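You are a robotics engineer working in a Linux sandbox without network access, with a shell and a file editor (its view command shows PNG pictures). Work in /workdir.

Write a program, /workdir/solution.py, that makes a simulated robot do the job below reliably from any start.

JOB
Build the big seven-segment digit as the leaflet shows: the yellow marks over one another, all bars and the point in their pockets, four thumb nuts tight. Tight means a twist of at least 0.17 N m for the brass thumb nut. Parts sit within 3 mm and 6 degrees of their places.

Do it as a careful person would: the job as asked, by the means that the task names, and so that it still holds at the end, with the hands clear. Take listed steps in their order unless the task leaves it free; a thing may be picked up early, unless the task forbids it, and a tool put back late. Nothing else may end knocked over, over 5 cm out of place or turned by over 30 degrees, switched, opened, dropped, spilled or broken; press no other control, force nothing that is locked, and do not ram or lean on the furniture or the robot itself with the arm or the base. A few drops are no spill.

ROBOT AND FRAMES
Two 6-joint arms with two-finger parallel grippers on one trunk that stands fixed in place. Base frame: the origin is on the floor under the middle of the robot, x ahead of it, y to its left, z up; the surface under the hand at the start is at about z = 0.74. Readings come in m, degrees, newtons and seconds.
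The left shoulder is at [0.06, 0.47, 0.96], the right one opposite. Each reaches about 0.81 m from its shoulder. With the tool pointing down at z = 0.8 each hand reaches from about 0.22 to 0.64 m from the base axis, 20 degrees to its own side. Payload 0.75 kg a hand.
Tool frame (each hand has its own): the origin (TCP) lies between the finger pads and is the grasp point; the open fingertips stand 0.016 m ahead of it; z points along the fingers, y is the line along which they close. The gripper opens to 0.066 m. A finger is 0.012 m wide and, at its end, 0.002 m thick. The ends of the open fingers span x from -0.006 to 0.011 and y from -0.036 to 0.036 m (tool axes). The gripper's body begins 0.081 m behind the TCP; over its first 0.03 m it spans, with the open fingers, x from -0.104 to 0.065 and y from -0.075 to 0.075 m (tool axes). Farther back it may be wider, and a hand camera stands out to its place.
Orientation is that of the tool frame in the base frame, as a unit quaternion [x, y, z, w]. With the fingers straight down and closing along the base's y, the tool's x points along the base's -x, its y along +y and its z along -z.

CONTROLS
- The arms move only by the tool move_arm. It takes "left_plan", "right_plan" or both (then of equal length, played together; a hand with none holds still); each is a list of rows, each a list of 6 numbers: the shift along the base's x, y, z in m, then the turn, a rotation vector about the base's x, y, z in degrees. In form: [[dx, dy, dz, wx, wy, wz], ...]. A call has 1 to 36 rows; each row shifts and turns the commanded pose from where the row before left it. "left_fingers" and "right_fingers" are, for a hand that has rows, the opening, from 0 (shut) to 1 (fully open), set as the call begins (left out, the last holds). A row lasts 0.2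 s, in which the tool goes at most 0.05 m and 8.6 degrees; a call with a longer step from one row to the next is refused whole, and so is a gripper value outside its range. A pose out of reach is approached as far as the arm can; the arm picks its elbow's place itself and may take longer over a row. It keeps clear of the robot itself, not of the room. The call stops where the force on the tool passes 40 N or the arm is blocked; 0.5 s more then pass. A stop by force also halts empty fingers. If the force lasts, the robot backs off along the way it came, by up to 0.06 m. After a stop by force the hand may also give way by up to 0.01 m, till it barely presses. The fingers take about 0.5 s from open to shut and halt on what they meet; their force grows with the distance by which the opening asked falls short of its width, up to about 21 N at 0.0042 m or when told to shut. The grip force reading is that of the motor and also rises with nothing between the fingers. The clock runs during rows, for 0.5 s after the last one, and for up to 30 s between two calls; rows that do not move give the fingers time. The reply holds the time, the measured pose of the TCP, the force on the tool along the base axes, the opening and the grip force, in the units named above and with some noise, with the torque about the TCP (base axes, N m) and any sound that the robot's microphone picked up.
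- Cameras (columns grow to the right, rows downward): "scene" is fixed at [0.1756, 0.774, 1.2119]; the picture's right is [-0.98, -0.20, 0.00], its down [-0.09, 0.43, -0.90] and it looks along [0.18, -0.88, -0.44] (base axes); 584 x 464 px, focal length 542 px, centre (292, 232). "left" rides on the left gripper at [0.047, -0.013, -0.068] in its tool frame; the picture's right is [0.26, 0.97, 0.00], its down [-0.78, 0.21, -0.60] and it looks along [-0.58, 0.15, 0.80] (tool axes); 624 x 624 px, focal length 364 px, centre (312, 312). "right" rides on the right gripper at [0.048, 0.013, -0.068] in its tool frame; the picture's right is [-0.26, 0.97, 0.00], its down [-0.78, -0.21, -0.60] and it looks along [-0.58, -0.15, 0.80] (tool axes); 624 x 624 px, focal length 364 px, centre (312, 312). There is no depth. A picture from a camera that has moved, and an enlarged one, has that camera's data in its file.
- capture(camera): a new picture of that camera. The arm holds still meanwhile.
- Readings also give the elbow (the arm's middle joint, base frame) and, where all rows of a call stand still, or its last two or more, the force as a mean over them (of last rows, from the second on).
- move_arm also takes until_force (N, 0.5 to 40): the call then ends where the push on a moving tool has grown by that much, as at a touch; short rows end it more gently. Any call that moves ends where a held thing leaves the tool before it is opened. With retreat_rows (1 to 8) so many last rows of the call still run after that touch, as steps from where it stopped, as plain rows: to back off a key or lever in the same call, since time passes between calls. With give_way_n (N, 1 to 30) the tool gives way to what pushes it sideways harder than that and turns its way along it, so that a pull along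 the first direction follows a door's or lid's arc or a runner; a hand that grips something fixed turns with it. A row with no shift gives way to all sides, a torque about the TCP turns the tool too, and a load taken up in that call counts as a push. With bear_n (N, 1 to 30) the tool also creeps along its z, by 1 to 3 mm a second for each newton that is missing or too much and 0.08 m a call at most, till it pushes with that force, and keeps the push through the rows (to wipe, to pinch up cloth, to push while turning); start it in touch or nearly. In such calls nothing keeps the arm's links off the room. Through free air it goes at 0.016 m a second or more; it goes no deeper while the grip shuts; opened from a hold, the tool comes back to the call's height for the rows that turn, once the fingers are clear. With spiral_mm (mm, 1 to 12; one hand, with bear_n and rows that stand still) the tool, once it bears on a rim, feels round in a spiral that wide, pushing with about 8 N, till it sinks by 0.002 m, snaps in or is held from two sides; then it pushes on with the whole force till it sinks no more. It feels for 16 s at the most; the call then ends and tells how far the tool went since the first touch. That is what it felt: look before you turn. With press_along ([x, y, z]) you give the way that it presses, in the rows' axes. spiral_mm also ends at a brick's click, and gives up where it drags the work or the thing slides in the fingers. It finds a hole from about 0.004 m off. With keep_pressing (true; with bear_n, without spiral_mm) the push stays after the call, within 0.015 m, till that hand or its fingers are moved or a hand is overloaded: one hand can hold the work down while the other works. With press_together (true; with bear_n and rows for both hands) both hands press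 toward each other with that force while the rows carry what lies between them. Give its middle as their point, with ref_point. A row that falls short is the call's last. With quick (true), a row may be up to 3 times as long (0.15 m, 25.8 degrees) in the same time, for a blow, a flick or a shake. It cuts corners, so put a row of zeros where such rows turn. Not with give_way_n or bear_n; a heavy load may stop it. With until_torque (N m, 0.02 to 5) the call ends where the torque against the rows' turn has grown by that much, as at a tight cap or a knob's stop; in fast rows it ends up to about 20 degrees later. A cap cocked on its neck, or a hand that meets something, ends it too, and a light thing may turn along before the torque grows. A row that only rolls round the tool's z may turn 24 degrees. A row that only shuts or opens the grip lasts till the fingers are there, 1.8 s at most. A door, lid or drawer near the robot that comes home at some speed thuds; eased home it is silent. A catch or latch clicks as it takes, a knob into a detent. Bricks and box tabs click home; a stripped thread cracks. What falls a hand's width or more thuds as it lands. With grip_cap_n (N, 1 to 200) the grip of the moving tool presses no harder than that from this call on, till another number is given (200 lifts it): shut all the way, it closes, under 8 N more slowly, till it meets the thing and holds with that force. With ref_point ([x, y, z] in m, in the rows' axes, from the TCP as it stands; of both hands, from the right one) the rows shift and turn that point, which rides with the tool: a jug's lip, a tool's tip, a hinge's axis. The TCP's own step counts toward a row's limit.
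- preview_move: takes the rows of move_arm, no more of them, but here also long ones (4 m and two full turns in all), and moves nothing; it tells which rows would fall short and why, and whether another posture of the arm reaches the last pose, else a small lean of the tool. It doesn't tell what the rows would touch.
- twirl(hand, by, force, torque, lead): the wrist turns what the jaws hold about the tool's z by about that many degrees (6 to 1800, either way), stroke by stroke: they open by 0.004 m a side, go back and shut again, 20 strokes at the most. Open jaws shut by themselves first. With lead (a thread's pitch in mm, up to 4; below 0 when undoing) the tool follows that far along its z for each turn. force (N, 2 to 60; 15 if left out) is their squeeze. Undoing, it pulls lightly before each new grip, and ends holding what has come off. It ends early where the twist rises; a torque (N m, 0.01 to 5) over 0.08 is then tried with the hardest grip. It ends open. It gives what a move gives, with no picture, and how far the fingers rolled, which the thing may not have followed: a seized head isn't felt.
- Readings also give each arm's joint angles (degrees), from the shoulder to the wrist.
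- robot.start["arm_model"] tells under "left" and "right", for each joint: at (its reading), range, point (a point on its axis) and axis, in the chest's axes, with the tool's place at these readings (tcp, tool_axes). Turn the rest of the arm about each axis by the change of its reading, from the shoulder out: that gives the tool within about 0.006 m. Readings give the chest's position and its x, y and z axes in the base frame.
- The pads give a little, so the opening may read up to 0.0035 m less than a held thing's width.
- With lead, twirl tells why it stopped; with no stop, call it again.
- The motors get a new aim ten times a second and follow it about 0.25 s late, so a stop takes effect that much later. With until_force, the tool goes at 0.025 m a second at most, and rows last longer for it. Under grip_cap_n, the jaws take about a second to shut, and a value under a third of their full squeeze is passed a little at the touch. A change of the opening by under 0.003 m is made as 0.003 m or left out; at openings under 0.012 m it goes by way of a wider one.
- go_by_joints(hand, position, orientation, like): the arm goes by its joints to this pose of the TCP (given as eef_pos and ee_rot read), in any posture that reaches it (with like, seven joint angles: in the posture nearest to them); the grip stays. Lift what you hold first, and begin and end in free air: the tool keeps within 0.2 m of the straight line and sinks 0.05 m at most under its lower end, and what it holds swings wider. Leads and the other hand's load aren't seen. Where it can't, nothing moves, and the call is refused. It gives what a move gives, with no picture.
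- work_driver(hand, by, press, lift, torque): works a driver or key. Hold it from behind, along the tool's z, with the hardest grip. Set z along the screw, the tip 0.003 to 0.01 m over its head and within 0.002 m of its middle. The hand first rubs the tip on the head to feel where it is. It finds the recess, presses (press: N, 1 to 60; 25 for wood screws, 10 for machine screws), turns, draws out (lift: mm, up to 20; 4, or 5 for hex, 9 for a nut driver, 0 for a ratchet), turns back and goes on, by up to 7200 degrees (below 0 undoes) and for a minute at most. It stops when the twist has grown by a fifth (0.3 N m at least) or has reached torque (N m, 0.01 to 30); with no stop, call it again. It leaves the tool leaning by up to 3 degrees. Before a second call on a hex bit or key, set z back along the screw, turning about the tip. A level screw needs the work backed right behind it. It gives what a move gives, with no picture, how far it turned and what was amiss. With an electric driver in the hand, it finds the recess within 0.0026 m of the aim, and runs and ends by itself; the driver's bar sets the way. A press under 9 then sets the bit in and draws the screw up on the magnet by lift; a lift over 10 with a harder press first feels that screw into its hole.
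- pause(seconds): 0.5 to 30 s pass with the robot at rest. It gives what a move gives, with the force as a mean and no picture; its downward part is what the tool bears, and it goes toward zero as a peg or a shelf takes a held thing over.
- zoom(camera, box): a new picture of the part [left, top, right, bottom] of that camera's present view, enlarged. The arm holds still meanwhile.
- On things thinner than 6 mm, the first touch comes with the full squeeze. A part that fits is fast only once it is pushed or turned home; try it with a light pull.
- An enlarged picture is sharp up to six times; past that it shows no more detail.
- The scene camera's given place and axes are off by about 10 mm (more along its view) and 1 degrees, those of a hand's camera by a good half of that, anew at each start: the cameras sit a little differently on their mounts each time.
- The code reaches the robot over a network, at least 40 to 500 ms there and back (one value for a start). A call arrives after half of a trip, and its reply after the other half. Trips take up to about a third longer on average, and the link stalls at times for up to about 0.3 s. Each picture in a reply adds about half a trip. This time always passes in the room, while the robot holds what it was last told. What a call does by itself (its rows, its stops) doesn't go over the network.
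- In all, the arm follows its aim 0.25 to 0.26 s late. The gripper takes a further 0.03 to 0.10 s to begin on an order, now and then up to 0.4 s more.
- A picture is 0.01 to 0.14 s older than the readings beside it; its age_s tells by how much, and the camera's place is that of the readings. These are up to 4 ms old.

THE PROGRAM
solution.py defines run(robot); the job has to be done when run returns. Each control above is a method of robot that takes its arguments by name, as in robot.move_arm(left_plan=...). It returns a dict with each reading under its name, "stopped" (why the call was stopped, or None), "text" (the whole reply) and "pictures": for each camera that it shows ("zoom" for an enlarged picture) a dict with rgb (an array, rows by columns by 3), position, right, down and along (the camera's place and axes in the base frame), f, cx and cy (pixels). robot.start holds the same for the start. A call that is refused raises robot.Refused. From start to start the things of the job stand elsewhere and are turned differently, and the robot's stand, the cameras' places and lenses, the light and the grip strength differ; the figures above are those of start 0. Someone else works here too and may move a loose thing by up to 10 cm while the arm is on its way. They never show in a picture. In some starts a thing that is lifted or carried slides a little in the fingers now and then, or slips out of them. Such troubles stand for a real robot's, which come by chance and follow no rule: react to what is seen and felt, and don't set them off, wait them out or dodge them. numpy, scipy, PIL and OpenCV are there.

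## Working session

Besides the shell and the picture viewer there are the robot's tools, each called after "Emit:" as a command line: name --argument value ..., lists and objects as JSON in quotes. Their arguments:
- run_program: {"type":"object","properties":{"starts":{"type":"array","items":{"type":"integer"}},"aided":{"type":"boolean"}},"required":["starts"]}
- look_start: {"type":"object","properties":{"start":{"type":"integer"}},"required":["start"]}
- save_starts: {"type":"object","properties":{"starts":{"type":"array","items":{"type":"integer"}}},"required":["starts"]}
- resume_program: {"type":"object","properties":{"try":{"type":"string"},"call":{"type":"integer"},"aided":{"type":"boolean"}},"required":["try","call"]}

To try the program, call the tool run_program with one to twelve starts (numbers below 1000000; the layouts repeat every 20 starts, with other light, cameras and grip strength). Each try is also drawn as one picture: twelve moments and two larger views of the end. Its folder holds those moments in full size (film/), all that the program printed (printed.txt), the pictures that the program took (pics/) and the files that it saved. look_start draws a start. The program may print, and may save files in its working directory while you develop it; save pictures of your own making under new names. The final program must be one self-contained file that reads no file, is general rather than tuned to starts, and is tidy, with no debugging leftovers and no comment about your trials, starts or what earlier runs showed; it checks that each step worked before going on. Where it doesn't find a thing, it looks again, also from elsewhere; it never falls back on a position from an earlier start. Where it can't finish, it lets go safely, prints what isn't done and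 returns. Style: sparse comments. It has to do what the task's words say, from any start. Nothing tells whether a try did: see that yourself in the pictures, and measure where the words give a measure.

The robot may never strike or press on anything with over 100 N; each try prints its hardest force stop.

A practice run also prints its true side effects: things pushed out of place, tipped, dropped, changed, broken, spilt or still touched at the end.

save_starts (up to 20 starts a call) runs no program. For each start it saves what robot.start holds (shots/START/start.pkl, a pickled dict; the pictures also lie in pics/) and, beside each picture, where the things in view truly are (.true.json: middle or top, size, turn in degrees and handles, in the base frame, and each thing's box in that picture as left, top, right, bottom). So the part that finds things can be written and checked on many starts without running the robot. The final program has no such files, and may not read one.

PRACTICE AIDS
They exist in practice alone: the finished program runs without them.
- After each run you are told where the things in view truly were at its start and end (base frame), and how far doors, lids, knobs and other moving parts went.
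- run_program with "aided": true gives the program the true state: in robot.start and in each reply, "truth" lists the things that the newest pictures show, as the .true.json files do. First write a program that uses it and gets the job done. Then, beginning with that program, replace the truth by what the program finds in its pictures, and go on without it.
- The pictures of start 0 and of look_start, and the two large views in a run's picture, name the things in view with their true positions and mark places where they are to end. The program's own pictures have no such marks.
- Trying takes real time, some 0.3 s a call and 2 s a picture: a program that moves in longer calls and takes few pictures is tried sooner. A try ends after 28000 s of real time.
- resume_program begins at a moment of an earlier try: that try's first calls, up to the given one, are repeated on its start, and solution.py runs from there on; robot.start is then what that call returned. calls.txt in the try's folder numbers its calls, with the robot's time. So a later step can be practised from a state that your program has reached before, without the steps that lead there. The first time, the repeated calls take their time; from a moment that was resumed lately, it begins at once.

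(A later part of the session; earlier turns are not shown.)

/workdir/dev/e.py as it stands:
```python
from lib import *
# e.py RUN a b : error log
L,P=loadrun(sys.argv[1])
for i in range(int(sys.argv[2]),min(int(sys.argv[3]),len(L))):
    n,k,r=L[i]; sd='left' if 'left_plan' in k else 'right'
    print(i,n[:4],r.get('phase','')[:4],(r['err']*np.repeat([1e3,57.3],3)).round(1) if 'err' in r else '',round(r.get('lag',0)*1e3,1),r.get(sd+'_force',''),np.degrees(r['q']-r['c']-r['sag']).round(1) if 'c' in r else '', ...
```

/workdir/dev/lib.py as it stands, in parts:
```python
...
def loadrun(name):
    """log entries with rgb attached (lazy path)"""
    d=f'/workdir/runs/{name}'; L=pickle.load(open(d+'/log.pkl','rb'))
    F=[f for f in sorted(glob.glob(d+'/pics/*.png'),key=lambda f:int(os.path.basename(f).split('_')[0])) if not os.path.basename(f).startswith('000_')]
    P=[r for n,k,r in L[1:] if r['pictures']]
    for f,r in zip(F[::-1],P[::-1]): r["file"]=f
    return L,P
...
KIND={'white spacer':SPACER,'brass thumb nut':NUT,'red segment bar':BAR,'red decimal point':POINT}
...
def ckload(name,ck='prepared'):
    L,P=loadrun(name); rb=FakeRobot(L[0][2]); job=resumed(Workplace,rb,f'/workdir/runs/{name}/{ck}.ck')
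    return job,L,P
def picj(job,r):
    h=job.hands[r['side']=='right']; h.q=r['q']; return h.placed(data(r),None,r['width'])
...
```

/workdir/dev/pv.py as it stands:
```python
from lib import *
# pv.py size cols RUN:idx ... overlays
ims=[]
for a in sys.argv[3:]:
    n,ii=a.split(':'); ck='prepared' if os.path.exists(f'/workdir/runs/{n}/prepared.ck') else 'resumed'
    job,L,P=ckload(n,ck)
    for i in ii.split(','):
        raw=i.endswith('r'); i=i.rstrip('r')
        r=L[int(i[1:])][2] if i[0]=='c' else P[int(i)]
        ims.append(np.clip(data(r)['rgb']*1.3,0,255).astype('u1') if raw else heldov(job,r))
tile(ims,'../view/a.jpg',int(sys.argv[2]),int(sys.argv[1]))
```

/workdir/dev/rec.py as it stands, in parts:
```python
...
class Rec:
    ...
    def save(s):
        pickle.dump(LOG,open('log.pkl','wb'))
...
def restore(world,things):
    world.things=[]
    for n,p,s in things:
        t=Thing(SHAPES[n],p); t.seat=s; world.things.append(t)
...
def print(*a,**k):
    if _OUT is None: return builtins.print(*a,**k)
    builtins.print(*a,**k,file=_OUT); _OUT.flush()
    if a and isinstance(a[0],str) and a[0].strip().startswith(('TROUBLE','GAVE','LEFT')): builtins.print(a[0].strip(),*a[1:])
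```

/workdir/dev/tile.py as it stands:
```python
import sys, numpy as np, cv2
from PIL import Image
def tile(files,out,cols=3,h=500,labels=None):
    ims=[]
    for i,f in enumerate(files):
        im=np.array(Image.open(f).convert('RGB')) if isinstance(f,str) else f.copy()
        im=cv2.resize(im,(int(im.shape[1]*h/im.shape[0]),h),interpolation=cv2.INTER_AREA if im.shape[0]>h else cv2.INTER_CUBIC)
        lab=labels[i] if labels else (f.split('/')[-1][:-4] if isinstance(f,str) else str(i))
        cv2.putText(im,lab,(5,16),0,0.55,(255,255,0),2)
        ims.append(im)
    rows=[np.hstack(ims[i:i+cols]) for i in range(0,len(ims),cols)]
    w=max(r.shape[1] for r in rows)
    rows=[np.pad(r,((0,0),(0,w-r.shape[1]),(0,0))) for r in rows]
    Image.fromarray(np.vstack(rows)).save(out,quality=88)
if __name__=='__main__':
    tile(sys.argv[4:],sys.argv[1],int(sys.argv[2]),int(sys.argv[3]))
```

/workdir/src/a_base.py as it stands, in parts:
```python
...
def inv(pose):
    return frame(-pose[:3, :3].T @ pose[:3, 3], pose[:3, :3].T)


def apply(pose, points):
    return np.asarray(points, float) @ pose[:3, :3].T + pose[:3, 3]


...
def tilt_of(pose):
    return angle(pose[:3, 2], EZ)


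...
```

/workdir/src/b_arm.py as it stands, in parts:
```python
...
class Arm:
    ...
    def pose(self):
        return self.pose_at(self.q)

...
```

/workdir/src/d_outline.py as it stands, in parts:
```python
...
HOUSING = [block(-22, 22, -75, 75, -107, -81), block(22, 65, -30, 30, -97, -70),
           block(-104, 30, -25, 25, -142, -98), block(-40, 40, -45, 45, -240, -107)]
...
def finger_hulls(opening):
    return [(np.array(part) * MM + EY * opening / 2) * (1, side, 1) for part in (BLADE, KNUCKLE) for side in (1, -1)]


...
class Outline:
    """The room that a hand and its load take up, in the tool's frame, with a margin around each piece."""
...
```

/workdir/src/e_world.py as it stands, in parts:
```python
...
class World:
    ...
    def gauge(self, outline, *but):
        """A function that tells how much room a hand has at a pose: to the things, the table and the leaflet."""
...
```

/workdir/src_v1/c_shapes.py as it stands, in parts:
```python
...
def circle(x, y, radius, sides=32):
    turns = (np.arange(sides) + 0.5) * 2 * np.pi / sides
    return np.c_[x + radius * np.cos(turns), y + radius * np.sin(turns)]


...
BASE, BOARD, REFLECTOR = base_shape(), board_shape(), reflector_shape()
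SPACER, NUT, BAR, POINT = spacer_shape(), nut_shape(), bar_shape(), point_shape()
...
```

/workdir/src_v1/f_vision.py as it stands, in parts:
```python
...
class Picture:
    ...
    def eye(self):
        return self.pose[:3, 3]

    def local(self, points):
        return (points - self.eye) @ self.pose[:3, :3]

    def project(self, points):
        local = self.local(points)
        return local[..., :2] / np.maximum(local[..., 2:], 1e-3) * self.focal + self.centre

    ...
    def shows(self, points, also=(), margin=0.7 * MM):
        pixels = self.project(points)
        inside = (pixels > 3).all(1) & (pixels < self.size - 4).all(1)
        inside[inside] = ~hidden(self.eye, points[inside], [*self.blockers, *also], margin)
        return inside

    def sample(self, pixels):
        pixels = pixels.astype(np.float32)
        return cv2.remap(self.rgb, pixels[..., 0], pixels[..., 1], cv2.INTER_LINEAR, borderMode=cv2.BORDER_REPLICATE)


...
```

```bash
cd /workdir/dev; sed -i "s/ck='prepared' if os.path.exists(f'\/workdir\/runs\/{n}\/prepared.ck') else 'resumed'/ck=next(c for c in ('prepared','resumed','step0') if os.path.exists(f'\/workdir\/runs\/{n}\/{c}.ck'))/" pv.py; python3 e.py 032_start202 300 322 | cut -c1-140; python3 - <<'E'
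from lib import *
job,L,P=ckload('032_start202','step0')
idx=[i for i,(n,k,r) in enumerate(L) if r['pictures'] and 300<i<345]; print(idx)
r=L[idx[0]][2]; restore(job.world,r['things']); h=job.hands[0]; h.q=r['q']
sp=[t for t in job.world.things if t.shape is SPACER and t.seat is None]
print([(t.shape.name,apply(inv(job.world.base),t.middle).round(3)) for t in job.world.things if t.shape in (SPACER,BOARD,REFLECTOR)])
print('tool',apply(inv(job.world.base),h.pose[:3,3])*1e3, h.pose[:3,:3], np.degrees(h.q))
for k,hl in enumerate([*finger_hulls(.013),*HOUSING]): print(k, (apply(inv(job.world.base)@h.pose,hl)[:,2].min()*1e3).round(1),end='; ')
print(job.world.gauge(Outline(.013),*sp)(h.pose))
E
```

```text
300 move sink [  0.3   0.7 -46.3   0.4   0.4  -0.6] 2.0 [-1.2, 1.8, 1.4] [ 0.  -0.9  0.  -0.1 -0.1 -0.2] 
301 move touc [  0.3  -0.1 -43.6  -0.1   0.5  -0.5] 0.0 [0.1, 1.0, 1.4] [-0.  -0.7 -0.   0.1 -0.1 -0.7] 
302 move touc [  0.1   0.2 -39.    0.1   0.6  -0.4] 0.0 [-0.7, 2.2, 1.9] [ 0.  -0.7 -0.  -0.1  0.  -0.5] 
303 move touc [  0.1   0.1 -38.5   0.3   0.6  -0.7] 0.0 [-1.6, 3.2, 2.5] [ 0.  -0.7  0.  -0.2  0.1 -0.2] 
304 move touc [  0.8  -0.4 -22.4  -0.5  -0.1   0.2] 0.0 [0.0, 4.0, 1.9] [ 0.3 -0.5 -0.1  0.4  0.1 -1.1] 
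305 move touc [  0.9   0.3 -14.2  -0.3   0.1   0.5] 0.0 [-0.9, 3.0, 1.5] [ 0.  -0.8  0.   0.3 -0.1 -1.1] 
306 move touc [  0.1  -0.3 -12.8  -0.1   0.4   0.2] 0.0 [-1.7, 3.8, 1.6] [ 0.  -0.7 -0.   0.   0.2 -0.7] 
307 move touc [ 0.3  0.7 -6.8  0.3 -0.1 -0.7] 0.0 [-4.6, 10.7, 6.6] [ 0.  -1.2  0.3  0.6  0.2 -0.7] 
308 move held [ 0.2  0.8 -6.6  0.6 -0.1 -0.9] 0.0 [-3.3, 9.8, 7.7] [ 0.  -1.2 -0.   0.5  0.2 -0.3] 
309 capt   0.0   
310 move   0.0 [-0.6, 0.3, -3.5] [0.1 1.  0.2 0.1 0.1 0. ] 
311 move   0.0 [1.0, -5.1, -1.7] [-0.4  0.8 -0.4  0.  -0.  -0.4] 
312 capt sink [ -2.6  -0.5 -78.9  -0.7   0.8  -0.1] 0.0   
313 move sink [  0.    0.6 -67.2  -0.2  -0.1   0. ] 0.0 [0.0, 0.8, 1.8] [ 0.  -0.6 -0.5  0.   0.  -0.6] 
314 move sink [ -0.1   1.  -63.4   0.1  -0.2  -0.1] 0.0 [0.0, -0.9, 1.8] [-0.  -0.8  0.  -0.2 -0.2 -0.2] 
315 move sink [  0.1   0.9 -62.4   0.   -0.2  -0. ] 1.0 [0.2, 0.9, 1.6] [ 0.  -0.8  0.  -0.  -0.1 -0.5] 
316 move sink [  0.2   0.5 -61.2  -0.1  -0.2  -0.1] 2.0 [-0.4, 0.6, 2.0] [ 0.  -0.9  0.   0.  -0.1 -0.6] 
317 move sink [  0.1   0.2 -59.2  -0.2  -0.3  -0. ] 1.0 [0.4, -0.7, 0.8] [-0.  -0.8 -0.   0.2 -0.1 -0.7] 
318 move touc [ -0.2  -0.6 -57.4  -0.3  -0.2  -0.3] 0.0 [-0.8, 2.4, 1.7] [ 0.  -0.7 -0.   0.   0.2 -0.4] 
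319 move touc [ -0.6  -0.5 -52.8  -0.2   0.   -0.2] 0.0 [-0.6, 2.3, 2.0] [ 0.  -0.7  0.  -0.2  0.2 -0.4] 
320 move touc [ -0.6  -0.1 -52.8   0.   -0.   -0.4] 1.0 [-0.2, 1.0, 1.8] [ 0.  -0.7 -0.  -0.1  0.2 -0.2] 
321 move sink [  0.6   0.5 -51.2  -0.2  -0.    0. ] 0.0 [-0.9, 1.6, 2.0] [ 0.  -0.7 -0.  -0.1 -0.1 -0.6] 
[309, 312, 340, 343]
[('lamp board', array([-0.  ,  0.16,  0.02])), ('reflector', array([-0.  , -0.15,  0.01])), ('spacer', array([0.09, 0.05, 0.02])), ('spacer', array([ 0.09, -0.05,  0.02])), ('spacer', array([-0.09,  0.05,  0.02])), ('spacer', array([-0.09, -0.05,  0.1 ]))]
tool [-101.5   -43.49   40.42] [[-0.53  0.47  0.71]
 [ 0.28  0.89 -0.37]
 [-0.8   0.   -0.6 ]] [ 78.83  54.07  71.97 -69.13  42.1  101.9 ]
0 24.8; 1 24.8; 2 43.9; 3 44.0; 4 71.4; 5 30.6; 6 75.4; 7 72.8; 0.0028467372612201195
```

View /workdir/runs/032_start202/film.png

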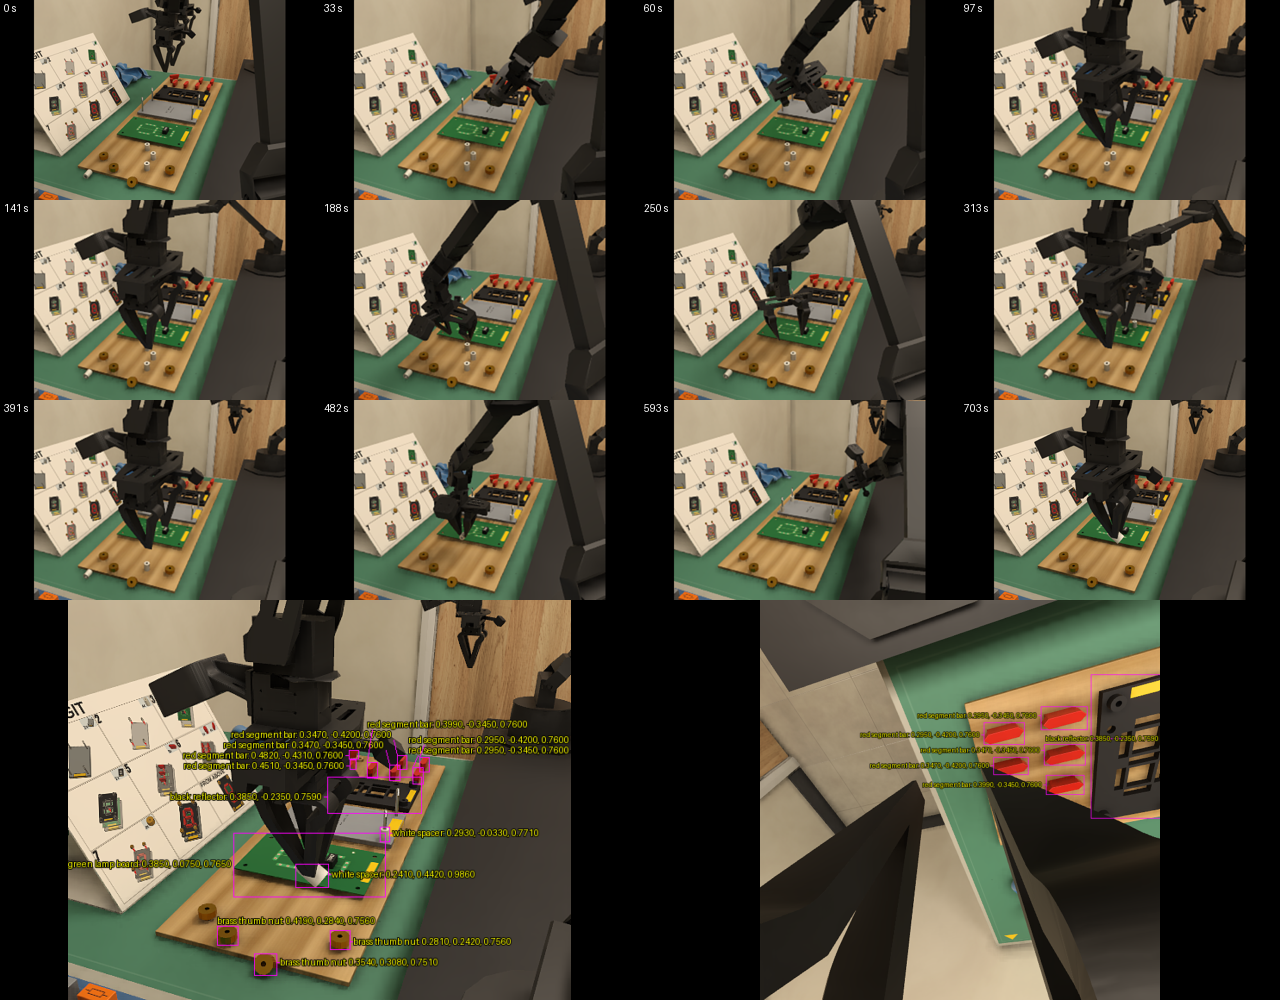

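```bash
cd /workdir/dev; python3 pv.py 500 3 032_start202:c309,c340,c312; python3 - <<'E'
from PIL import Image
a=Image.open('/workdir/view/a.jpg'); b=Image.open('/workdir/runs/032_start202/film/'+sorted(__import__('os').listdir('/workdir/runs/032_start202/film'))[10])
c=Image.new('RGB',(1500,500+464)); c.paste(a,(0,0)); c.paste(b,(0,500)); c.paste(Image.open('/workdir/runs/032_start202/pics/000_scene.png'),(600,500)); c.save('/workdir/view/a.jpg',quality=88)
E
```

```text
(no output)
```

View /workdir/view/a.jpg

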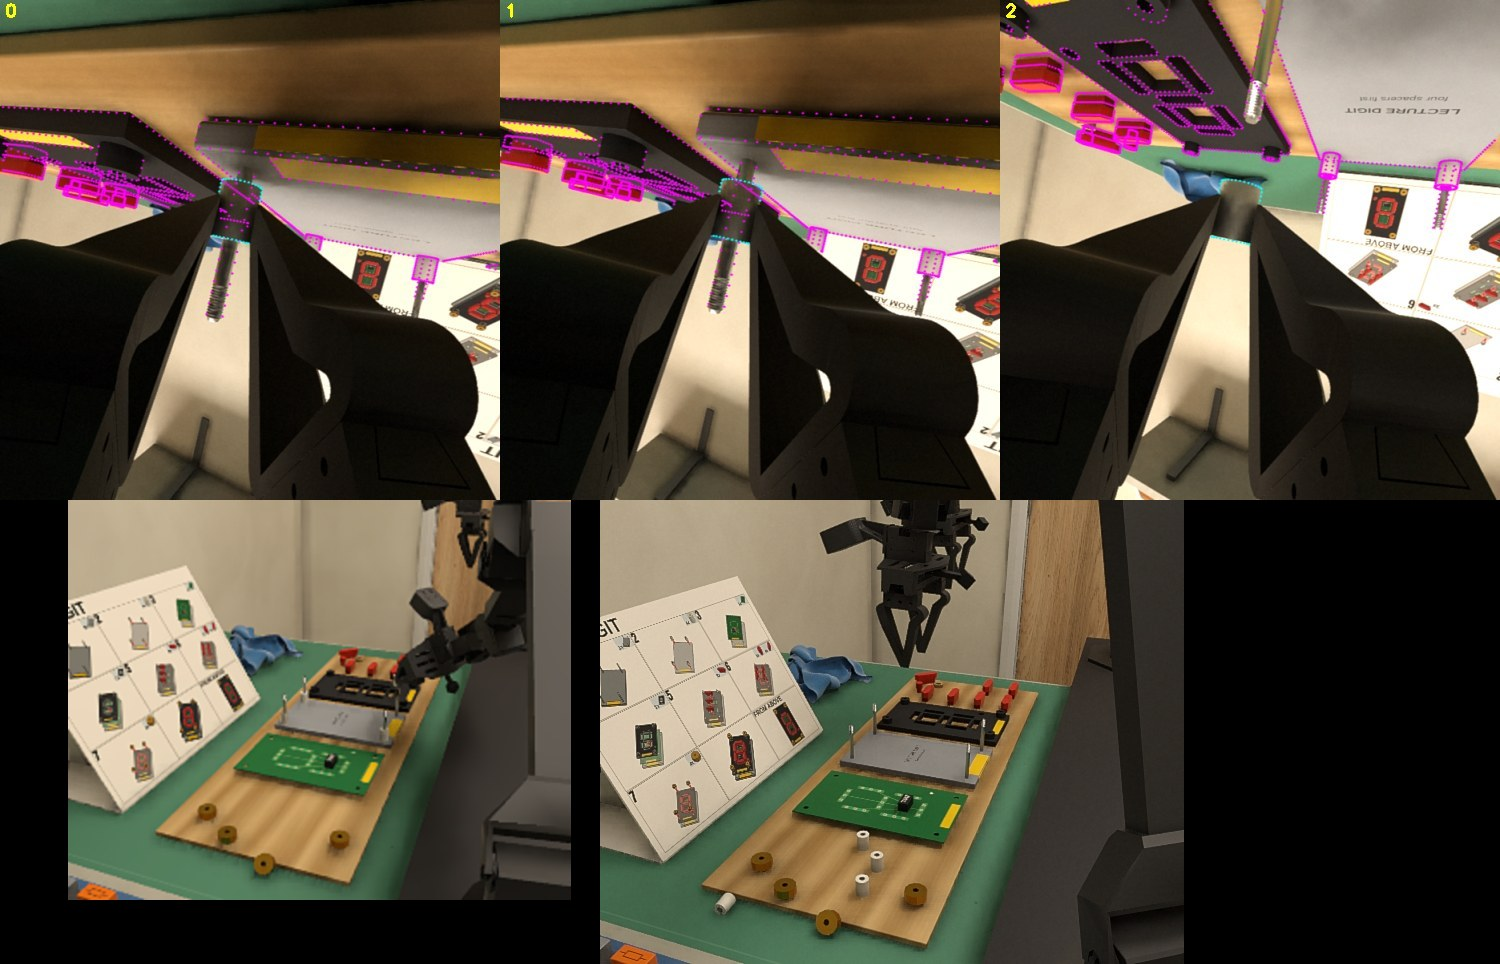

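```bash
cd /workdir/dev; python3 - <<'E'
from lib import *
job,L,P=ckload('032_start202','step0')
for i in list(range(303,309))+list(range(333,340)):
    r=L[i][2]; print(i,r.get('phase'),(r['err'][2]*1e3).round(1) if 'err' in r else '',r['left_force'],r['left_torque'],r['left_elbow'],r['left_eef_pos'])
print(L[0][2]['text'][:200] if 'text' in L[0][2] else '')
print([ (t['name'],t['centre'],t.get('size')) for t in L[0][2]['truth'] if t['name'] not in KIND])
E
cut -c1-400 ../runs/032_start204/out.txt | sed -E "s/(\[-?[0-9.]+ -?[0-9.]+,-?[0-9.]+\]){3}((\[-?[0-9.]+ -?[0-9.]+,-?[0-9.]+\]){4})/.../; s/(grip s[0-9.]+ n[0-9]+) \[[^]]*\]/\1/g" | grep -v '^$'
```

```text
303 touch -38.5 [-1.6, 3.2, 2.5] [-0.01, 0.05, -0.04] [0.1117, 0.2058, 1.1061] [0.3007, -0.1059, 0.8167]
304 touch -22.4 [0.0, 4.0, 1.9] [0.05, -0.05, -0.13] [0.1131, 0.203, 1.099] [0.3006, -0.1057, 0.8011]
305 touch -14.2 [-0.9, 3.0, 1.5] [0.06, -0.06, -0.06] [0.114, 0.2009, 1.0942] [0.3008, -0.1062, 0.793]
306 touch -12.8 [-1.7, 3.8, 1.6] [0.04, 0.03, -0.09] [0.1139, 0.2001, 1.0929] [0.3014, -0.1055, 0.7916]
307 touch -6.8 [-4.6, 10.7, 6.6] [-0.12, 0.4, -0.16] [0.1139, 0.198, 1.0878] [0.3013, -0.1064, 0.7857]
308 held -6.6 [-3.3, 9.8, 7.7] [-0.19, 0.6, -0.27] [0.114, 0.1971, 1.0881] [0.3014, -0.1064, 0.7855]
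333 sink -44.4 [-1.5, 2.2, 2.0] [0.08, -0.03, -0.07] [0.1101, 0.2071, 1.1079] [0.3003, -0.1066, 0.822]
334 touch -42.3 [0.8, -4.2, -1.5] [0.08, -0.06, 0.0] [0.111, 0.207, 1.108] [0.3006, -0.1066, 0.8202]
335 touch -37.1 [-1.9, 5.2, 2.3] [0.01, -0.01, -0.05] [0.1109, 0.2059, 1.1048] [0.3008, -0.1055, 0.815]
336 touch -23.8 [-1.6, 1.3, 1.8] [0.04, -0.01, 0.03] [0.113, 0.2031, 1.0989] [0.3012, -0.1062, 0.8022]
337 touch -13.0 [-0.5, 2.4, 2.9] [0.07, -0.01, 0.03] [0.113, 0.2, 1.093] [0.3014, -0.1056, 0.7914]
338 touch -11.1 [-1.3, 3.2, 1.9] [0.04, -0.01, 0.0] [0.1129, 0.1992, 1.092] [0.3014, -0.1052, 0.7897]
339 held -9.7 [-4.5, 10.7, 11.4] [0.03, 0.63, -0.04] [0.1131, 0.1982, 1.0901] [0.3021, -0.1062, 0.7882]
time: 0.0
left_eef_pos: [0.3389, 0.0992, 0.992]
left_ee_rot: [0.002, 1.0, 0.009, -0.007]
left_force: [0.3, -0.4, 0.5]
left_torque: [0.01, 0.0, 0.02]
left_gripper_width: 0.0661
left_grasp_force: 0.0
le
[('green lamp board', [0.385, 0.075, 0.765], [0.124, 0.212, 0.015]), ('black reflector', [0.385, -0.235, 0.759], [0.124, 0.212, 0.02])]
calibration left 20 1.1 2.8
calibration right 20 1.8 4.6
checkpoint step0 call 54
spacer [92.0, 48.0] c59 left final 3.2 tilt 0 38,37 pick s0.76 [-0.1 -0.7 0.4 0.2 -0.2 0.0] err [-0.2 -0.4 -0.4 0.1 0.0 -0.3] w13.2/33
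  grip s0.74 n47 base s0.90 n104 [-0.1 -0.0 0.3 -0.1 0.0 0.0] ||in [0.1 -0.2 -0.3 -0.6 -0.5 -0.8]  grip s0.48 n22 off [0.3 -0.3 -0.4 -0.5 -0.0 -0.9] sits s0.80 n59 [-0.3 0.1 0.3 0.0 -0.2 0.1] 
spacer [92.0, -48.0] c102 left relay 7.8 tilt 0 8,8 pick s0.77 [0.3 -0.3 0.2 -0.2 -0.0 0.4] err [-0.8 0.5 -0.7 0.1 0.3 -0.1] w13.2/33
  grip s0.64 n39 in [-0.1 -0.7 -1.0 -0.1 -0.1 -0.1]  grip s0.64 n38 off [-0.1 -0.7 -1.0 0.0 0.0 -0.1] 
TROUBLE the spacer is not where it was c128
base s0.92 n244 [0.0 -0.1 -0.2 0.1 -0.0 0.0] 
spacer [92.0, -48.0] c159 left relay 8.1 tilt 0 8,8 pick s1.00 [-0.1 -0.3 0.7 0.0 -0.3 0.1] err [-0.7 0.2 0.5 0.5 0.3 -0.3] w13.2/33
  grip s0.60 n38 in [-3.6 4.8 -20.7 1.1 1.2 -0.1]  grip s0.56 n38 off [-2.9 4.4 -20.6 -1.1 -1.4 -0.1] 
  again  grip s0.61 n41 in [-3.2 3.7 -20.5 0.9 0.7 -0.2]  grip s0.56 n38 off [-2.9 3.6 -20.6 0.7 -0.4 -0.2] 
  again  grip s0.60 n38 in [-4.0 5.2 -20.6 1.1 1.3 -0.2]  grip s0.61 n38 off [-3.6 5.1 -20.5 0.5 -0.0 -0.3] 
  again  grip s0.56 n35 in [-2.6 3.8 -20.7 0.8 0.5 -0.2]  grip s0.60 n40 off [-3.0 3.7 -21.1 0.5 1.2 -0.3] 
  again
TROUBLE the spacer does not go down c199
  grip s0.59 n38 in [-2.4 3.0 -21.1 0.7 0.8 -0.1]  grip s0.67 n42 off [-2.3 3.1 -21.0 0.8 0.8 -0.2] 
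  again  grip s0.63 n39 in [-3.7 4.8 -20.6 0.9 1.2 -0.5]  grip s0.65 n40 off [-3.7 4.7 -20.8 1.0 1.1 -0.5] 
  again  grip s0.63 n38 in [-2.8 2.5 -20.4 0.8 1.0 -0.0]  grip s0.71 n44 off [-2.9 2.5 -20.6 0.8 1.0 -0.0] 
  again  grip s0.56 n34 in [-3.3 4.0 -20.4 0.9 1.1 -0.6]  grip s0.71 n44 off [-3.3 4.0 -20.6 1.1 1.0 -0.7] 
  again
TROUBLE the spacer does not go down c230
  grip s0.73 n47 in [1.0 -1.0 -0.5 -0.3 -0.4 -0.5]  grip s0.75 n50 off [1.1 -1.1 -0.7 -0.2 -0.5 -0.5] 
spacer [-92.0, 48.0] c244 left final 0.3 tilt 0 8,7 pick s0.79 [-0.1 0.1 0.6 -0.0 -0.2 -0.1] err [1.2 -0.4 2.0 -0.3 -0.6 0.3] w12.9/33
  grip s0.84 n51 base s0.77 n162 [-0.2 -0.3 0.3 -0.2 -0.1 -0.0] ||in [-0.0 0.1 -0.8 -0.8 -0.2 -0.1]  grip s0.72 n30 off [-0.1 0.1 -0.7 -1.0 -0.2 -0.1] sits s0.72 n48 [0.4 -0.1 0.5 0.0 -0.2 0.1] 
spacer [92.0, -48.0] c281 left relay 11.5 tilt 89 14,15 pick s0.78 [-0.1 0.1 -0.1 -0.2 0.0 0.1] err [0.9 -0.1 0.3 -0.2 -0.2 -0.1] w12.9/33
  grip s0.69 n46 in [-3.4 3.9 -19.3 1.0 1.0 0.0]  grip s0.80 n54 off [-3.3 3.8 -19.9 1.0 -0.1 0.1] 
  again  grip s0.63 n43 in [-2.9 3.7 -13.5 0.8 0.4 0.2]  grip s0.80 n54 off [-2.9 3.6 -13.2 0.8 0.5 0.4] 
  again  grip s0.58 n41 in [0.1 -0.7 -1.1 0.2 -0.1 0.3]  grip s0.57 n39 off [0.1 -0.7 -0.6 0.2 0.0 0.4] 
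TROUBLE the spacer is not where it was c329
base s0.92 n232 [0.0 -0.0 -0.1 0.1 -0.0 0.0] 
TROUBLE no spacer can be brought to its place c506
base s0.91 n223 [-0.0 -0.0 0.1 0.1 -0.1 0.0] 
TROUBLE the spacer is not where it was c560
base s0.92 n235 [0.0 -0.1 -0.0 0.1 -0.0 0.0] 
TROUBLE the spacer is not where it was c580
base s0.91 n231 [0.0 -0.1 -0.2 0.1 -0.0 0.0] 
TROUBLE no spacer can be brought to its place c750
base s0.88 n211 [-0.1 -0.0 0.2 0.1 0.1 0.0] 
TROUBLE the spacer is not where it was c778
base s0.91 n233 [0.0 -0.1 -0.2 0.1 0.0 0.0] 
TROUBLE the spacer is not where it was c837
base s0.90 n258 [0.0 -0.1 -0.1 0.2 0.0 0.0] 
TROUBLE the spacer is not where it was c896
base s0.90 n231 [0.0 -0.0 -0.2 0.1 -0.0 0.0] 
TROUBLE the spacer is not where it was c922
base s0.91 n231 [0.0 -0.1 -0.1 0.1 -0.0 0.0] 
TROUBLE no spacer can be brought to its place c1076
base s0.90 n256 [0.0 -0.1 -0.2 0.2 0.0 0.0] 
TROUBLE no spacer can be brought to its place c1227
base s0.88 n249 [0.0 -0.1 -0.1 0.1 -0.0 0.0] 
TROUBLE the spacer is not where it was c1250
base s0.89 n225 [0.0 -0.1 -0.2 0.1 -0.0 0.0] 
TROUBLE no spacer can be brought to its place c1404
GAVE UP no spacer can be brought to its place
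LEFT ['the four spacers', 'the lamp board', 'the reflector', 'the cross bars', 'the upright bars and the point', 'the four tight nuts']
```

```bash
cd /workdir/runs; ls 032_start202/film; python3 - <<'E'
from PIL import Image
import os,numpy as np
F=sorted(os.listdir('032_start202/film'))
c=Image.new('RGB',(1600,1280))
for k,i in enumerate((10,6,5,9)):
    im=Image.open('032_start202/film/'+F[i]).convert('RGB'); a=(255*(np.array(im)/255)**.6).astype('u1'); c.paste(Image.fromarray(a).resize((800,636)),((k%2)*800,(k//2)*640))
c.save('/workdir/view/a.jpg',quality=85)
E
awk '$1>=305 && $1<=312' 032_start202/calls.txt
```

```text
00_0s.png
01_33s.png
02_60s.png
03_97s.png
04_141s.png
05_188s.png
06_250s.png
07_313s.png
08_391s.png
09_482s.png
10_593s.png
11_703s.png
305 551.7 s move_arm
306 552.8 s move_arm
307 553.9 s move_arm
308 554.9 s move_arm
309 555.0 s capture
310 558.3 s move_arm
311 559.3 s move_arm
312 559.4 s capture
```

View /workdir/view/a.jpg

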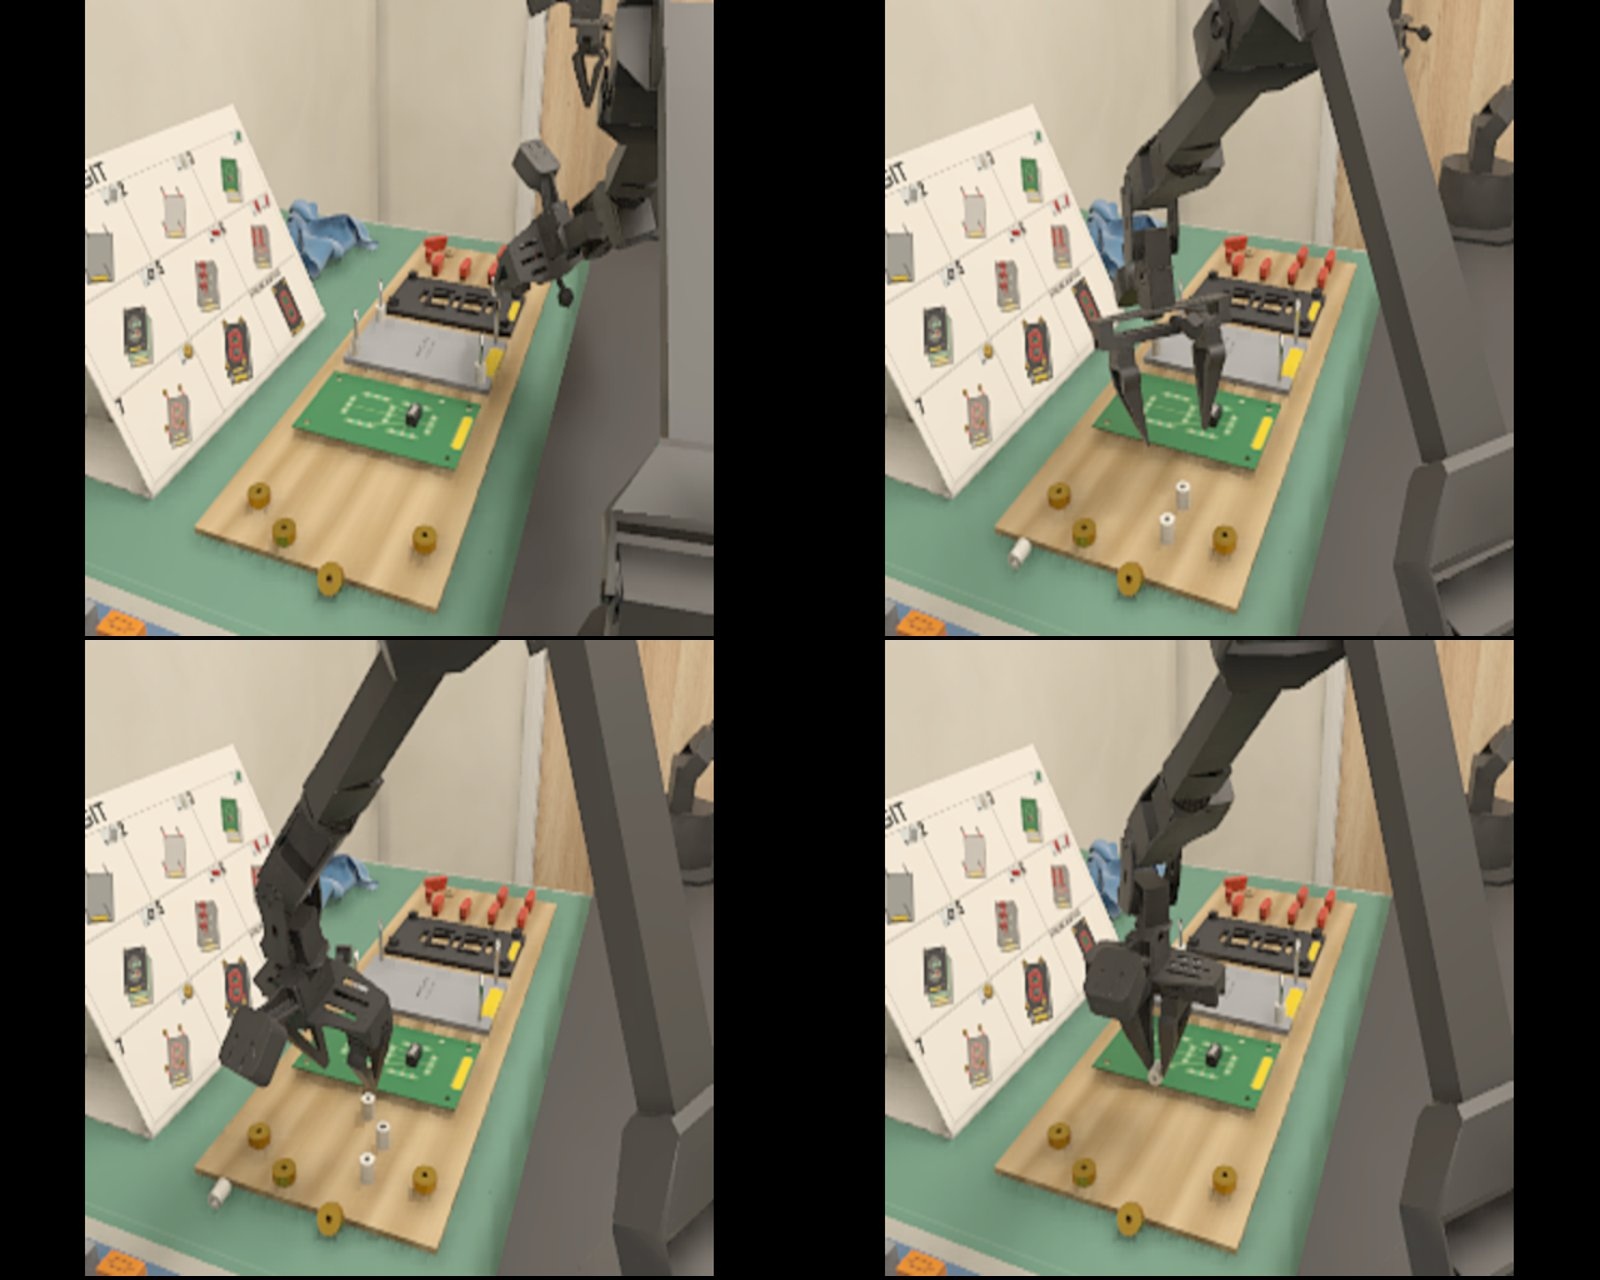

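```bash
cd /workdir/dev; python3 - <<'E'
from lib import *
job,L,P=ckload('032_start202','step0')
ims=[];sel=[]
for k,r in enumerate(P):
    if 'side' not in r: continue
    p=picj(job,r)
    pts=np.array([[.17,y,.78] for y in np.linspace(-.45,.45,19)])
    ok=p.shows(pts)&(p.local(pts)[:,2]>.05)
    if ok.sum()>=5: sel.append((k,ok.sum(),p.eye.round(3)))
print(sel)
for k,_,_ in sel[:6]:
    p=picj(job,P[k]); im=(255*(p.rgb/255)**.6).astype('u1')
    for (x,z),col in (((.2,.74),(255,0,0)),((.2,.79),(0,255,255)),((.15,.83),(255,255,0))):
        pts=np.array([[x,y,z] for y in np.linspace(-.45,.45,37)]); pts=pts[p.local(pts)[:,2]>.02]
        for u in p.project(pts): cv2.circle(im,(int(u[0]),int(u[1])),2,col,-1)
    ims.append(im)
tile(ims,'../view/a.jpg',3,520)
E
```

```text
[(1, np.int64(6), array([0.46, 0.16, 0.98])), (3, np.int64(8), array([0.34, 0.15, 0.99])), (5, np.int64(5), array([0.46, 0.01, 0.98])), (7, np.int64(6), array([0.4 , 0.16, 0.99])), (8, np.int64(5), array([ 0.4 , -0.04,  1.  ])), (12, np.int64(13), array([ 0.44, -0.32,  0.96])), (17, np.int64(7), array([ 0.54, -0.09,  0.97])), (19, np.int64(6), array([ 0.45, -0.18,  0.97]))]
```

View /workdir/view/a.jpg

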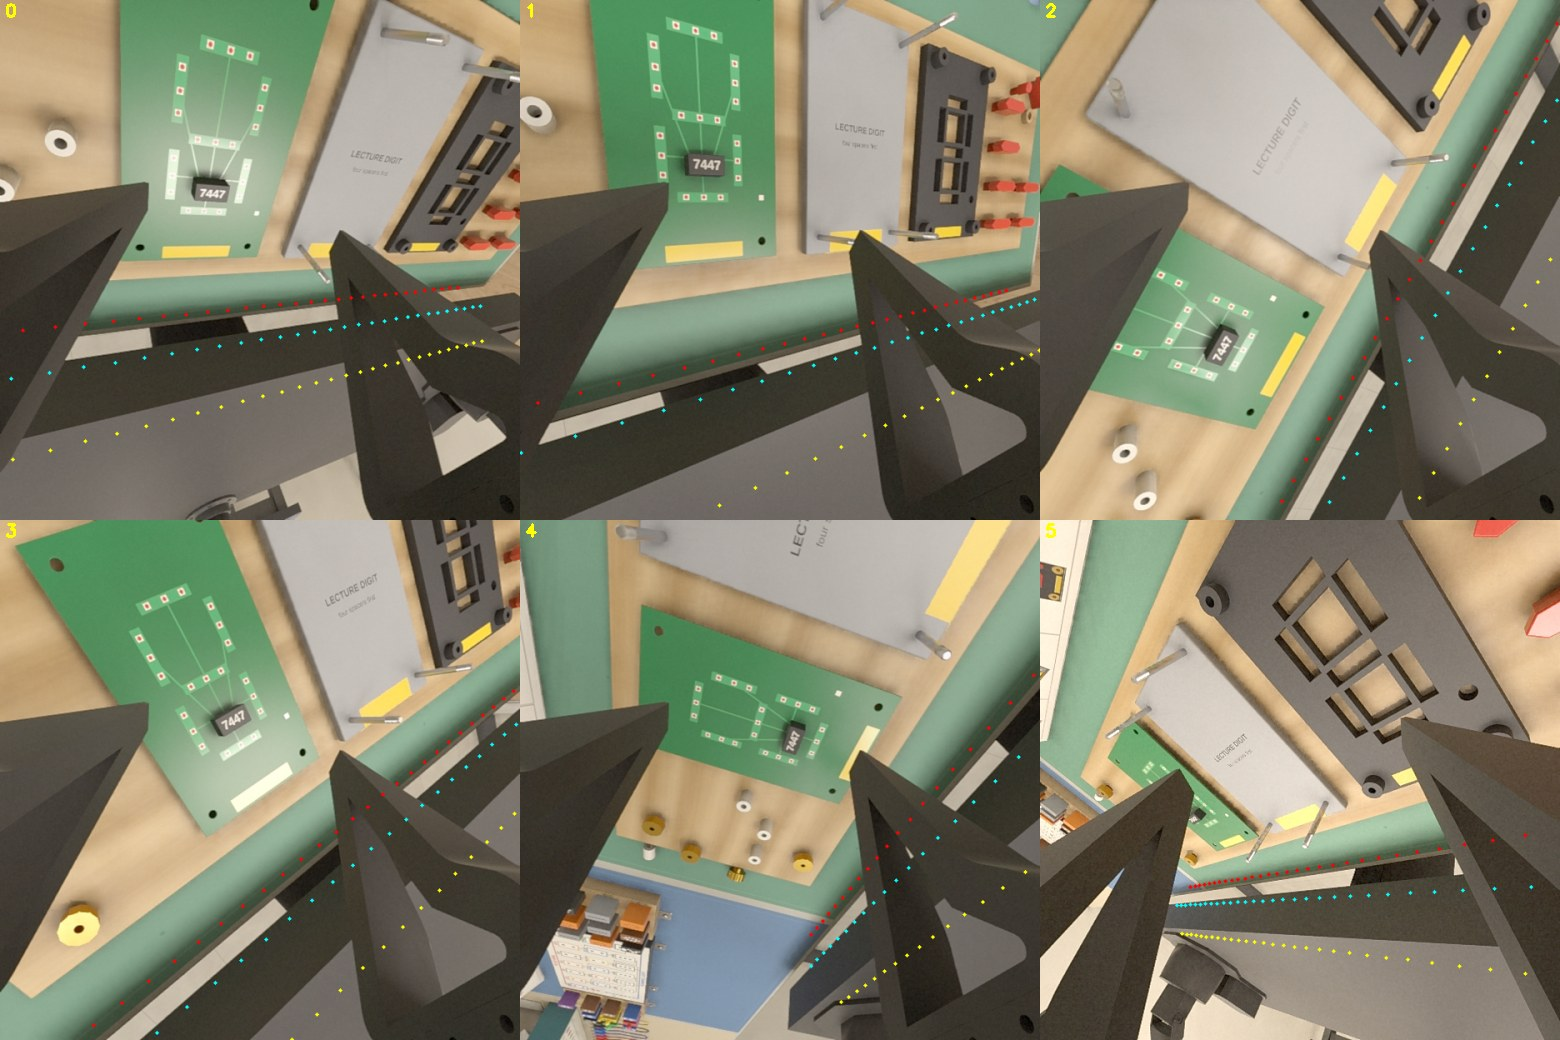

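```bash
cd /workdir/dev; python3 - <<'E'
from lib import *
job,L,P=ckload('032_start202','step0')
ps=[picj(job,P[k]) for k in (1,3,12,17,19,5)]
best=[]
for x in np.arange(.14,.22,.002):
  for z in np.arange(.76,.86,.002):
    s=0
    for p in ps:
        pts=np.array([[x,y,z] for y in np.linspace(-.4,.4,81)]); ok=p.shows(pts,margin=.004)&(p.local(pts)[:,2]>.05)
        if ok.sum()<3: continue
        a=p.sample(p.project(pts[ok]+[-.003,0,0])[None]).mean(-1); b=p.sample(p.project(pts[ok]+[0,0,-.003])[None]).mean(-1)
        s+=np.clip(np.median(np.log((a+3)/(b+3))),-.6,.6)
    best.append((round(s,2),round(x,3),round(z,3)))
print(sorted(best)[::-1][:6])
import re
for run in ('200','202','203','204','210','215'):
    L,P=loadrun('032_start'+run); print(run,L[0][2]['chest position'],L[0][2]['chest axes'][0])
E
```

```text
[(np.float32(3.6), np.float64(0.194), np.float64(0.836)), (np.float32(3.6), np.float64(0.192), np.float64(0.834)), (np.float32(3.6), np.float64(0.19), np.float64(0.834)), (np.float32(3.6), np.float64(0.188), np.float64(0.832)), (np.float32(3.53), np.float64(0.196), np.float64(0.836)), (np.float32(3.42), np.float64(0.198), np.float64(0.838))]
200 [0.0002, -0.0, 0.9601] [1.0, 0.0004, 0.0]
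202 [0.0001, -0.0, 0.9601] [1.0, 0.0, 0.0]
203 [0.0001, 0.0001, 0.9601] [1.0, 0.0004, 0.0]
204 [-0.0, 0.0, 0.9599] [1.0, 0.0, 0.0]
210 [-0.0, 0.0, 0.9601] [1.0, 0.0, 0.0]
215 [-0.0002, -0.0, 0.9598] [1.0, 0.0004, 0.0]
```

```bash
cd /workdir/dev; cut -c1-260 ../runs/032_start215/out.txt | sed -E "s/(\[-?[0-9.]+ -?[0-9.]+,-?[0-9.]+\]){3}((\[-?[0-9.]+ -?[0-9.]+,-?[0-9.]+\]){4})/.../; s/(grip s[0-9.]+ n[0-9]+) \[[^]]*\]/\1/g" | grep -v '^$' | grep -v '^base'; python3 - <<'E'
from lib import *
job,L,P=ckload('032_start215','step0')
prev=None
for i,(n,k,r) in enumerate(L):
    if 'things' in r and i>50:
        t=[(apply(inv(job.world.base),apply(T,SPACER.middle))*1e3).round().tolist()+[round(tilt_of(T))] for nm,T,s in r['things'] if nm=='spacer' and s is None]
        tr=[x['centre'] for x in r.get('truth',[]) if 'spacer' in x['name'] and x['centre'][1]>.2]
        if t!=prev and i>200: print(i,n,t,tr)
        prev=t
E
```

```text
calibration left 23 1.3 2.1
calibration right 21 1.4 5.9
checkpoint step0 call 51
spacer [92.0, 48.0] c56 left relay 6.5 tilt 0 15,15 pick s0.90 [0.0 0.2 0.4 0.1 -0.3 -0.1] err [-0.9 0.4 -0.6 0.1 0.1 0.2] w13.9/33
  grip s0.73 n49 in [-0.2 0.8 -0.9 0.1 -0.4 0.4]  grip s0.62 n39 off [-0.2 0.8 -1.0 0.1 -0.3 0.3] 
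spacer [92.0, 48.0] c84 right final 3.0 tilt 0 38,38 pick s1.00 [0.7 0.8 1.8 -0.1 0.1 0.0] err [0.3 0.8 0.9 0.2 0.2 -0.2] w13.0/33
  grip s0.79 n47 base s0.00 n0 [0.0 0.0 0.0 -0.0 -0.0 0.0] [1.3 -0.7,-0.1]||in [-0.7 0.2 -2.1 -0.9 -0.0 -3.5]  grip s0.93 n42 off [-2.9 -1.4 -1.6 -4.7 5.7 -3.5] sits s0.83 n42 [0.8 0.7 0.3 0.4 0.2 0.0] 
spacer [92.0, -48.0] c154 left relay 4.1 tilt 0 8,8 pick s0.74 [0.2 0.2 0.3 0.1 0.3 0.0] err [-0.1 0.1 -0.5 -0.2 -0.3 0.0] w13.2/33
  grip s0.87 n52 in [0.1 -0.1 -0.7 -0.1 -0.4 0.2]  grip s0.80 n48 off [0.1 -0.1 -0.7 -0.1 -0.4 0.2] 
spacer [92.0, -48.0] c181 right final 1.0 tilt 0 22,22 pick s0.99 [0.2 0.8 1.5 0.2 0.2 -0.1] err [0.2 -0.2 -0.1 -0.0 0.1 0.8] w13.2/33
  grip s0.43 n26 base s0.78 n118 [0.3 -0.1 0.1 -0.0 0.1 0.1] ||in [-0.3 0.4 -2.6 -0.1 -0.4 -0.1]  grip s0.76 n32 off [-1.0 0.4 -2.7 -0.6 0.3 -0.1] sits s0.82 n51 [0.3 -0.2 0.4 -0.1 -0.1 0.0] 
TROUBLE the spacer is not where it was c232
TROUBLE the spacer is not where it was c243
spacer [-92.0, 48.0] c262 left final 1.8 tilt 0 15,15 pick s0.91 [-0.1 0.2 0.7 -0.5 -0.0 -0.5] err [-0.3 0.1 -0.7 0.0 0.2 -0.1] w13.9/33
  grip s0.69 n46 base s0.84 n250 [-0.1 -0.4 -0.1 0.0 -0.2 0.0] ||in [0.1 -1.0 -1.3 -0.6 -0.3 0.2]  grip s0.67 n34 off [0.3 -1.1 -1.4 -0.8 -0.2 0.2] sits s0.77 n50 [0.1 -0.3 0.6 0.1 -0.1 -0.1] 
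TROUBLE the spacer is not where it was c308
TROUBLE the spacer is not where it was c325
TROUBLE no spacer can be brought to its place c481
TROUBLE no spacer can be brought to its place c621
TROUBLE the spacer is not where it was c635
TROUBLE the spacer is not where it was c659
TROUBLE the spacer is not where it was c676
TROUBLE no spacer can be brought to its place c832
TROUBLE the spacer is not where it was c860
TROUBLE the spacer is not where it was c871
TROUBLE the spacer is not where it was c888
TROUBLE the spacer is not where it was c919
TROUBLE the spacer is not where it was c936
GAVE UP the spacer is not where it was
LEFT ['the four spacers', 'the lamp board', 'the reflector', 'the cross bars', 'the upright bars and the point', 'the four tight nuts']
223 capture [[-34.0, 157.0, 23.0, 46], [7.0, 401.0, 1.0, 0], [57.0, 390.0, 1.0, 0], [94.0, -49.0, 98.0, 1]] [[0.542, 0.31, 0.75], [0.491, 0.321, 0.75]]
226 capture [[-34.0, 157.0, 23.0, 46], [7.0, 401.0, 1.0, 0], [57.0, 390.0, 1.0, 0]] [[0.542, 0.31, 0.75], [0.491, 0.321, 0.75]]
238 capture [[7.0, 401.0, 1.0, 0], [57.0, 390.0, 1.0, 0]] [[0.542, 0.31, 0.75], [0.491, 0.321, 0.75]]
247 capture [[57.0, 390.0, 1.0, 0]] [[0.542, 0.31, 0.75], [0.546, 0.381, 0.75]]
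253 capture [[58.0, 390.0, 1.0, 0]] [[0.542, 0.31, 0.75], [0.546, 0.381, 0.75]]
255 capture [[57.0, 390.0, 1.0, 0]] [[0.542, 0.31, 0.75], [0.546, 0.381, 0.75]]
257 capture [[58.0, 391.0, 1.0, 0]] [[0.542, 0.31, 0.75], [0.546, 0.381, 0.75]]
259 capture [[57.0, 391.0, 1.0, 0]] [[0.542, 0.31, 0.75], [0.546, 0.381, 0.75]]
261 zoom [[58.0, 391.0, 1.0, 0]] [[0.542, 0.31, 0.75], [0.546, 0.381, 0.75]]
263 zoom [[57.0, 391.0, 2.0, 0]] [[0.542, 0.31, 0.75], [0.546, 0.381, 0.75]]
289 capture [[-93.0, 48.0, 102.0, 0]] [[0.546, 0.381, 0.75]]
292 capture [] [[0.546, 0.381, 0.75]]
307 zoom [[-34.0, 155.0, 22.0, 43]] [[0.546, 0.381, 0.75]]
313 capture [] [[0.546, 0.381, 0.75]]
324 zoom [[-35.0, 153.0, 17.0, 88]] [[0.546, 0.381, 0.75]]
330 capture [] [[0.546, 0.381, 0.75]]
634 zoom [[-96.0, 136.0, 19.0, 83]] [[0.546, 0.381, 0.75]]
640 capture [] [[0.546, 0.381, 0.75]]
658 zoom [[-35.0, 154.0, 22.0, 55]] [[0.546, 0.381, 0.75]]
664 capture [] [[0.546, 0.381, 0.75]]
675 zoom [[-35.0, 152.0, 18.0, 93]] [[0.546, 0.381, 0.75]]
681 capture [] [[0.546, 0.381, 0.75]]
859 zoom [[-95.0, 136.0, 19.0, 98], [-34.0, 151.0, 20.0, 98]] [[0.546, 0.381, 0.75]]
865 capture [[-34.0, 151.0, 20.0, 98]] [[0.546, 0.381, 0.75]]
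876 capture [] [[0.546, 0.381, 0.75]]
887 zoom [[-35.0, 152.0, 17.0, 89]] [[0.546, 0.381, 0.75]]
893 capture [] [[0.546, 0.381, 0.75]]
918 zoom [[-34.0, 155.0, 22.0, 54]] [[0.546, 0.381, 0.75]]
924 capture [] [[0.546, 0.381, 0.75]]
935 zoom [[-35.0, 153.0, 21.0, 51]] [[0.546, 0.381, 0.75]]
```

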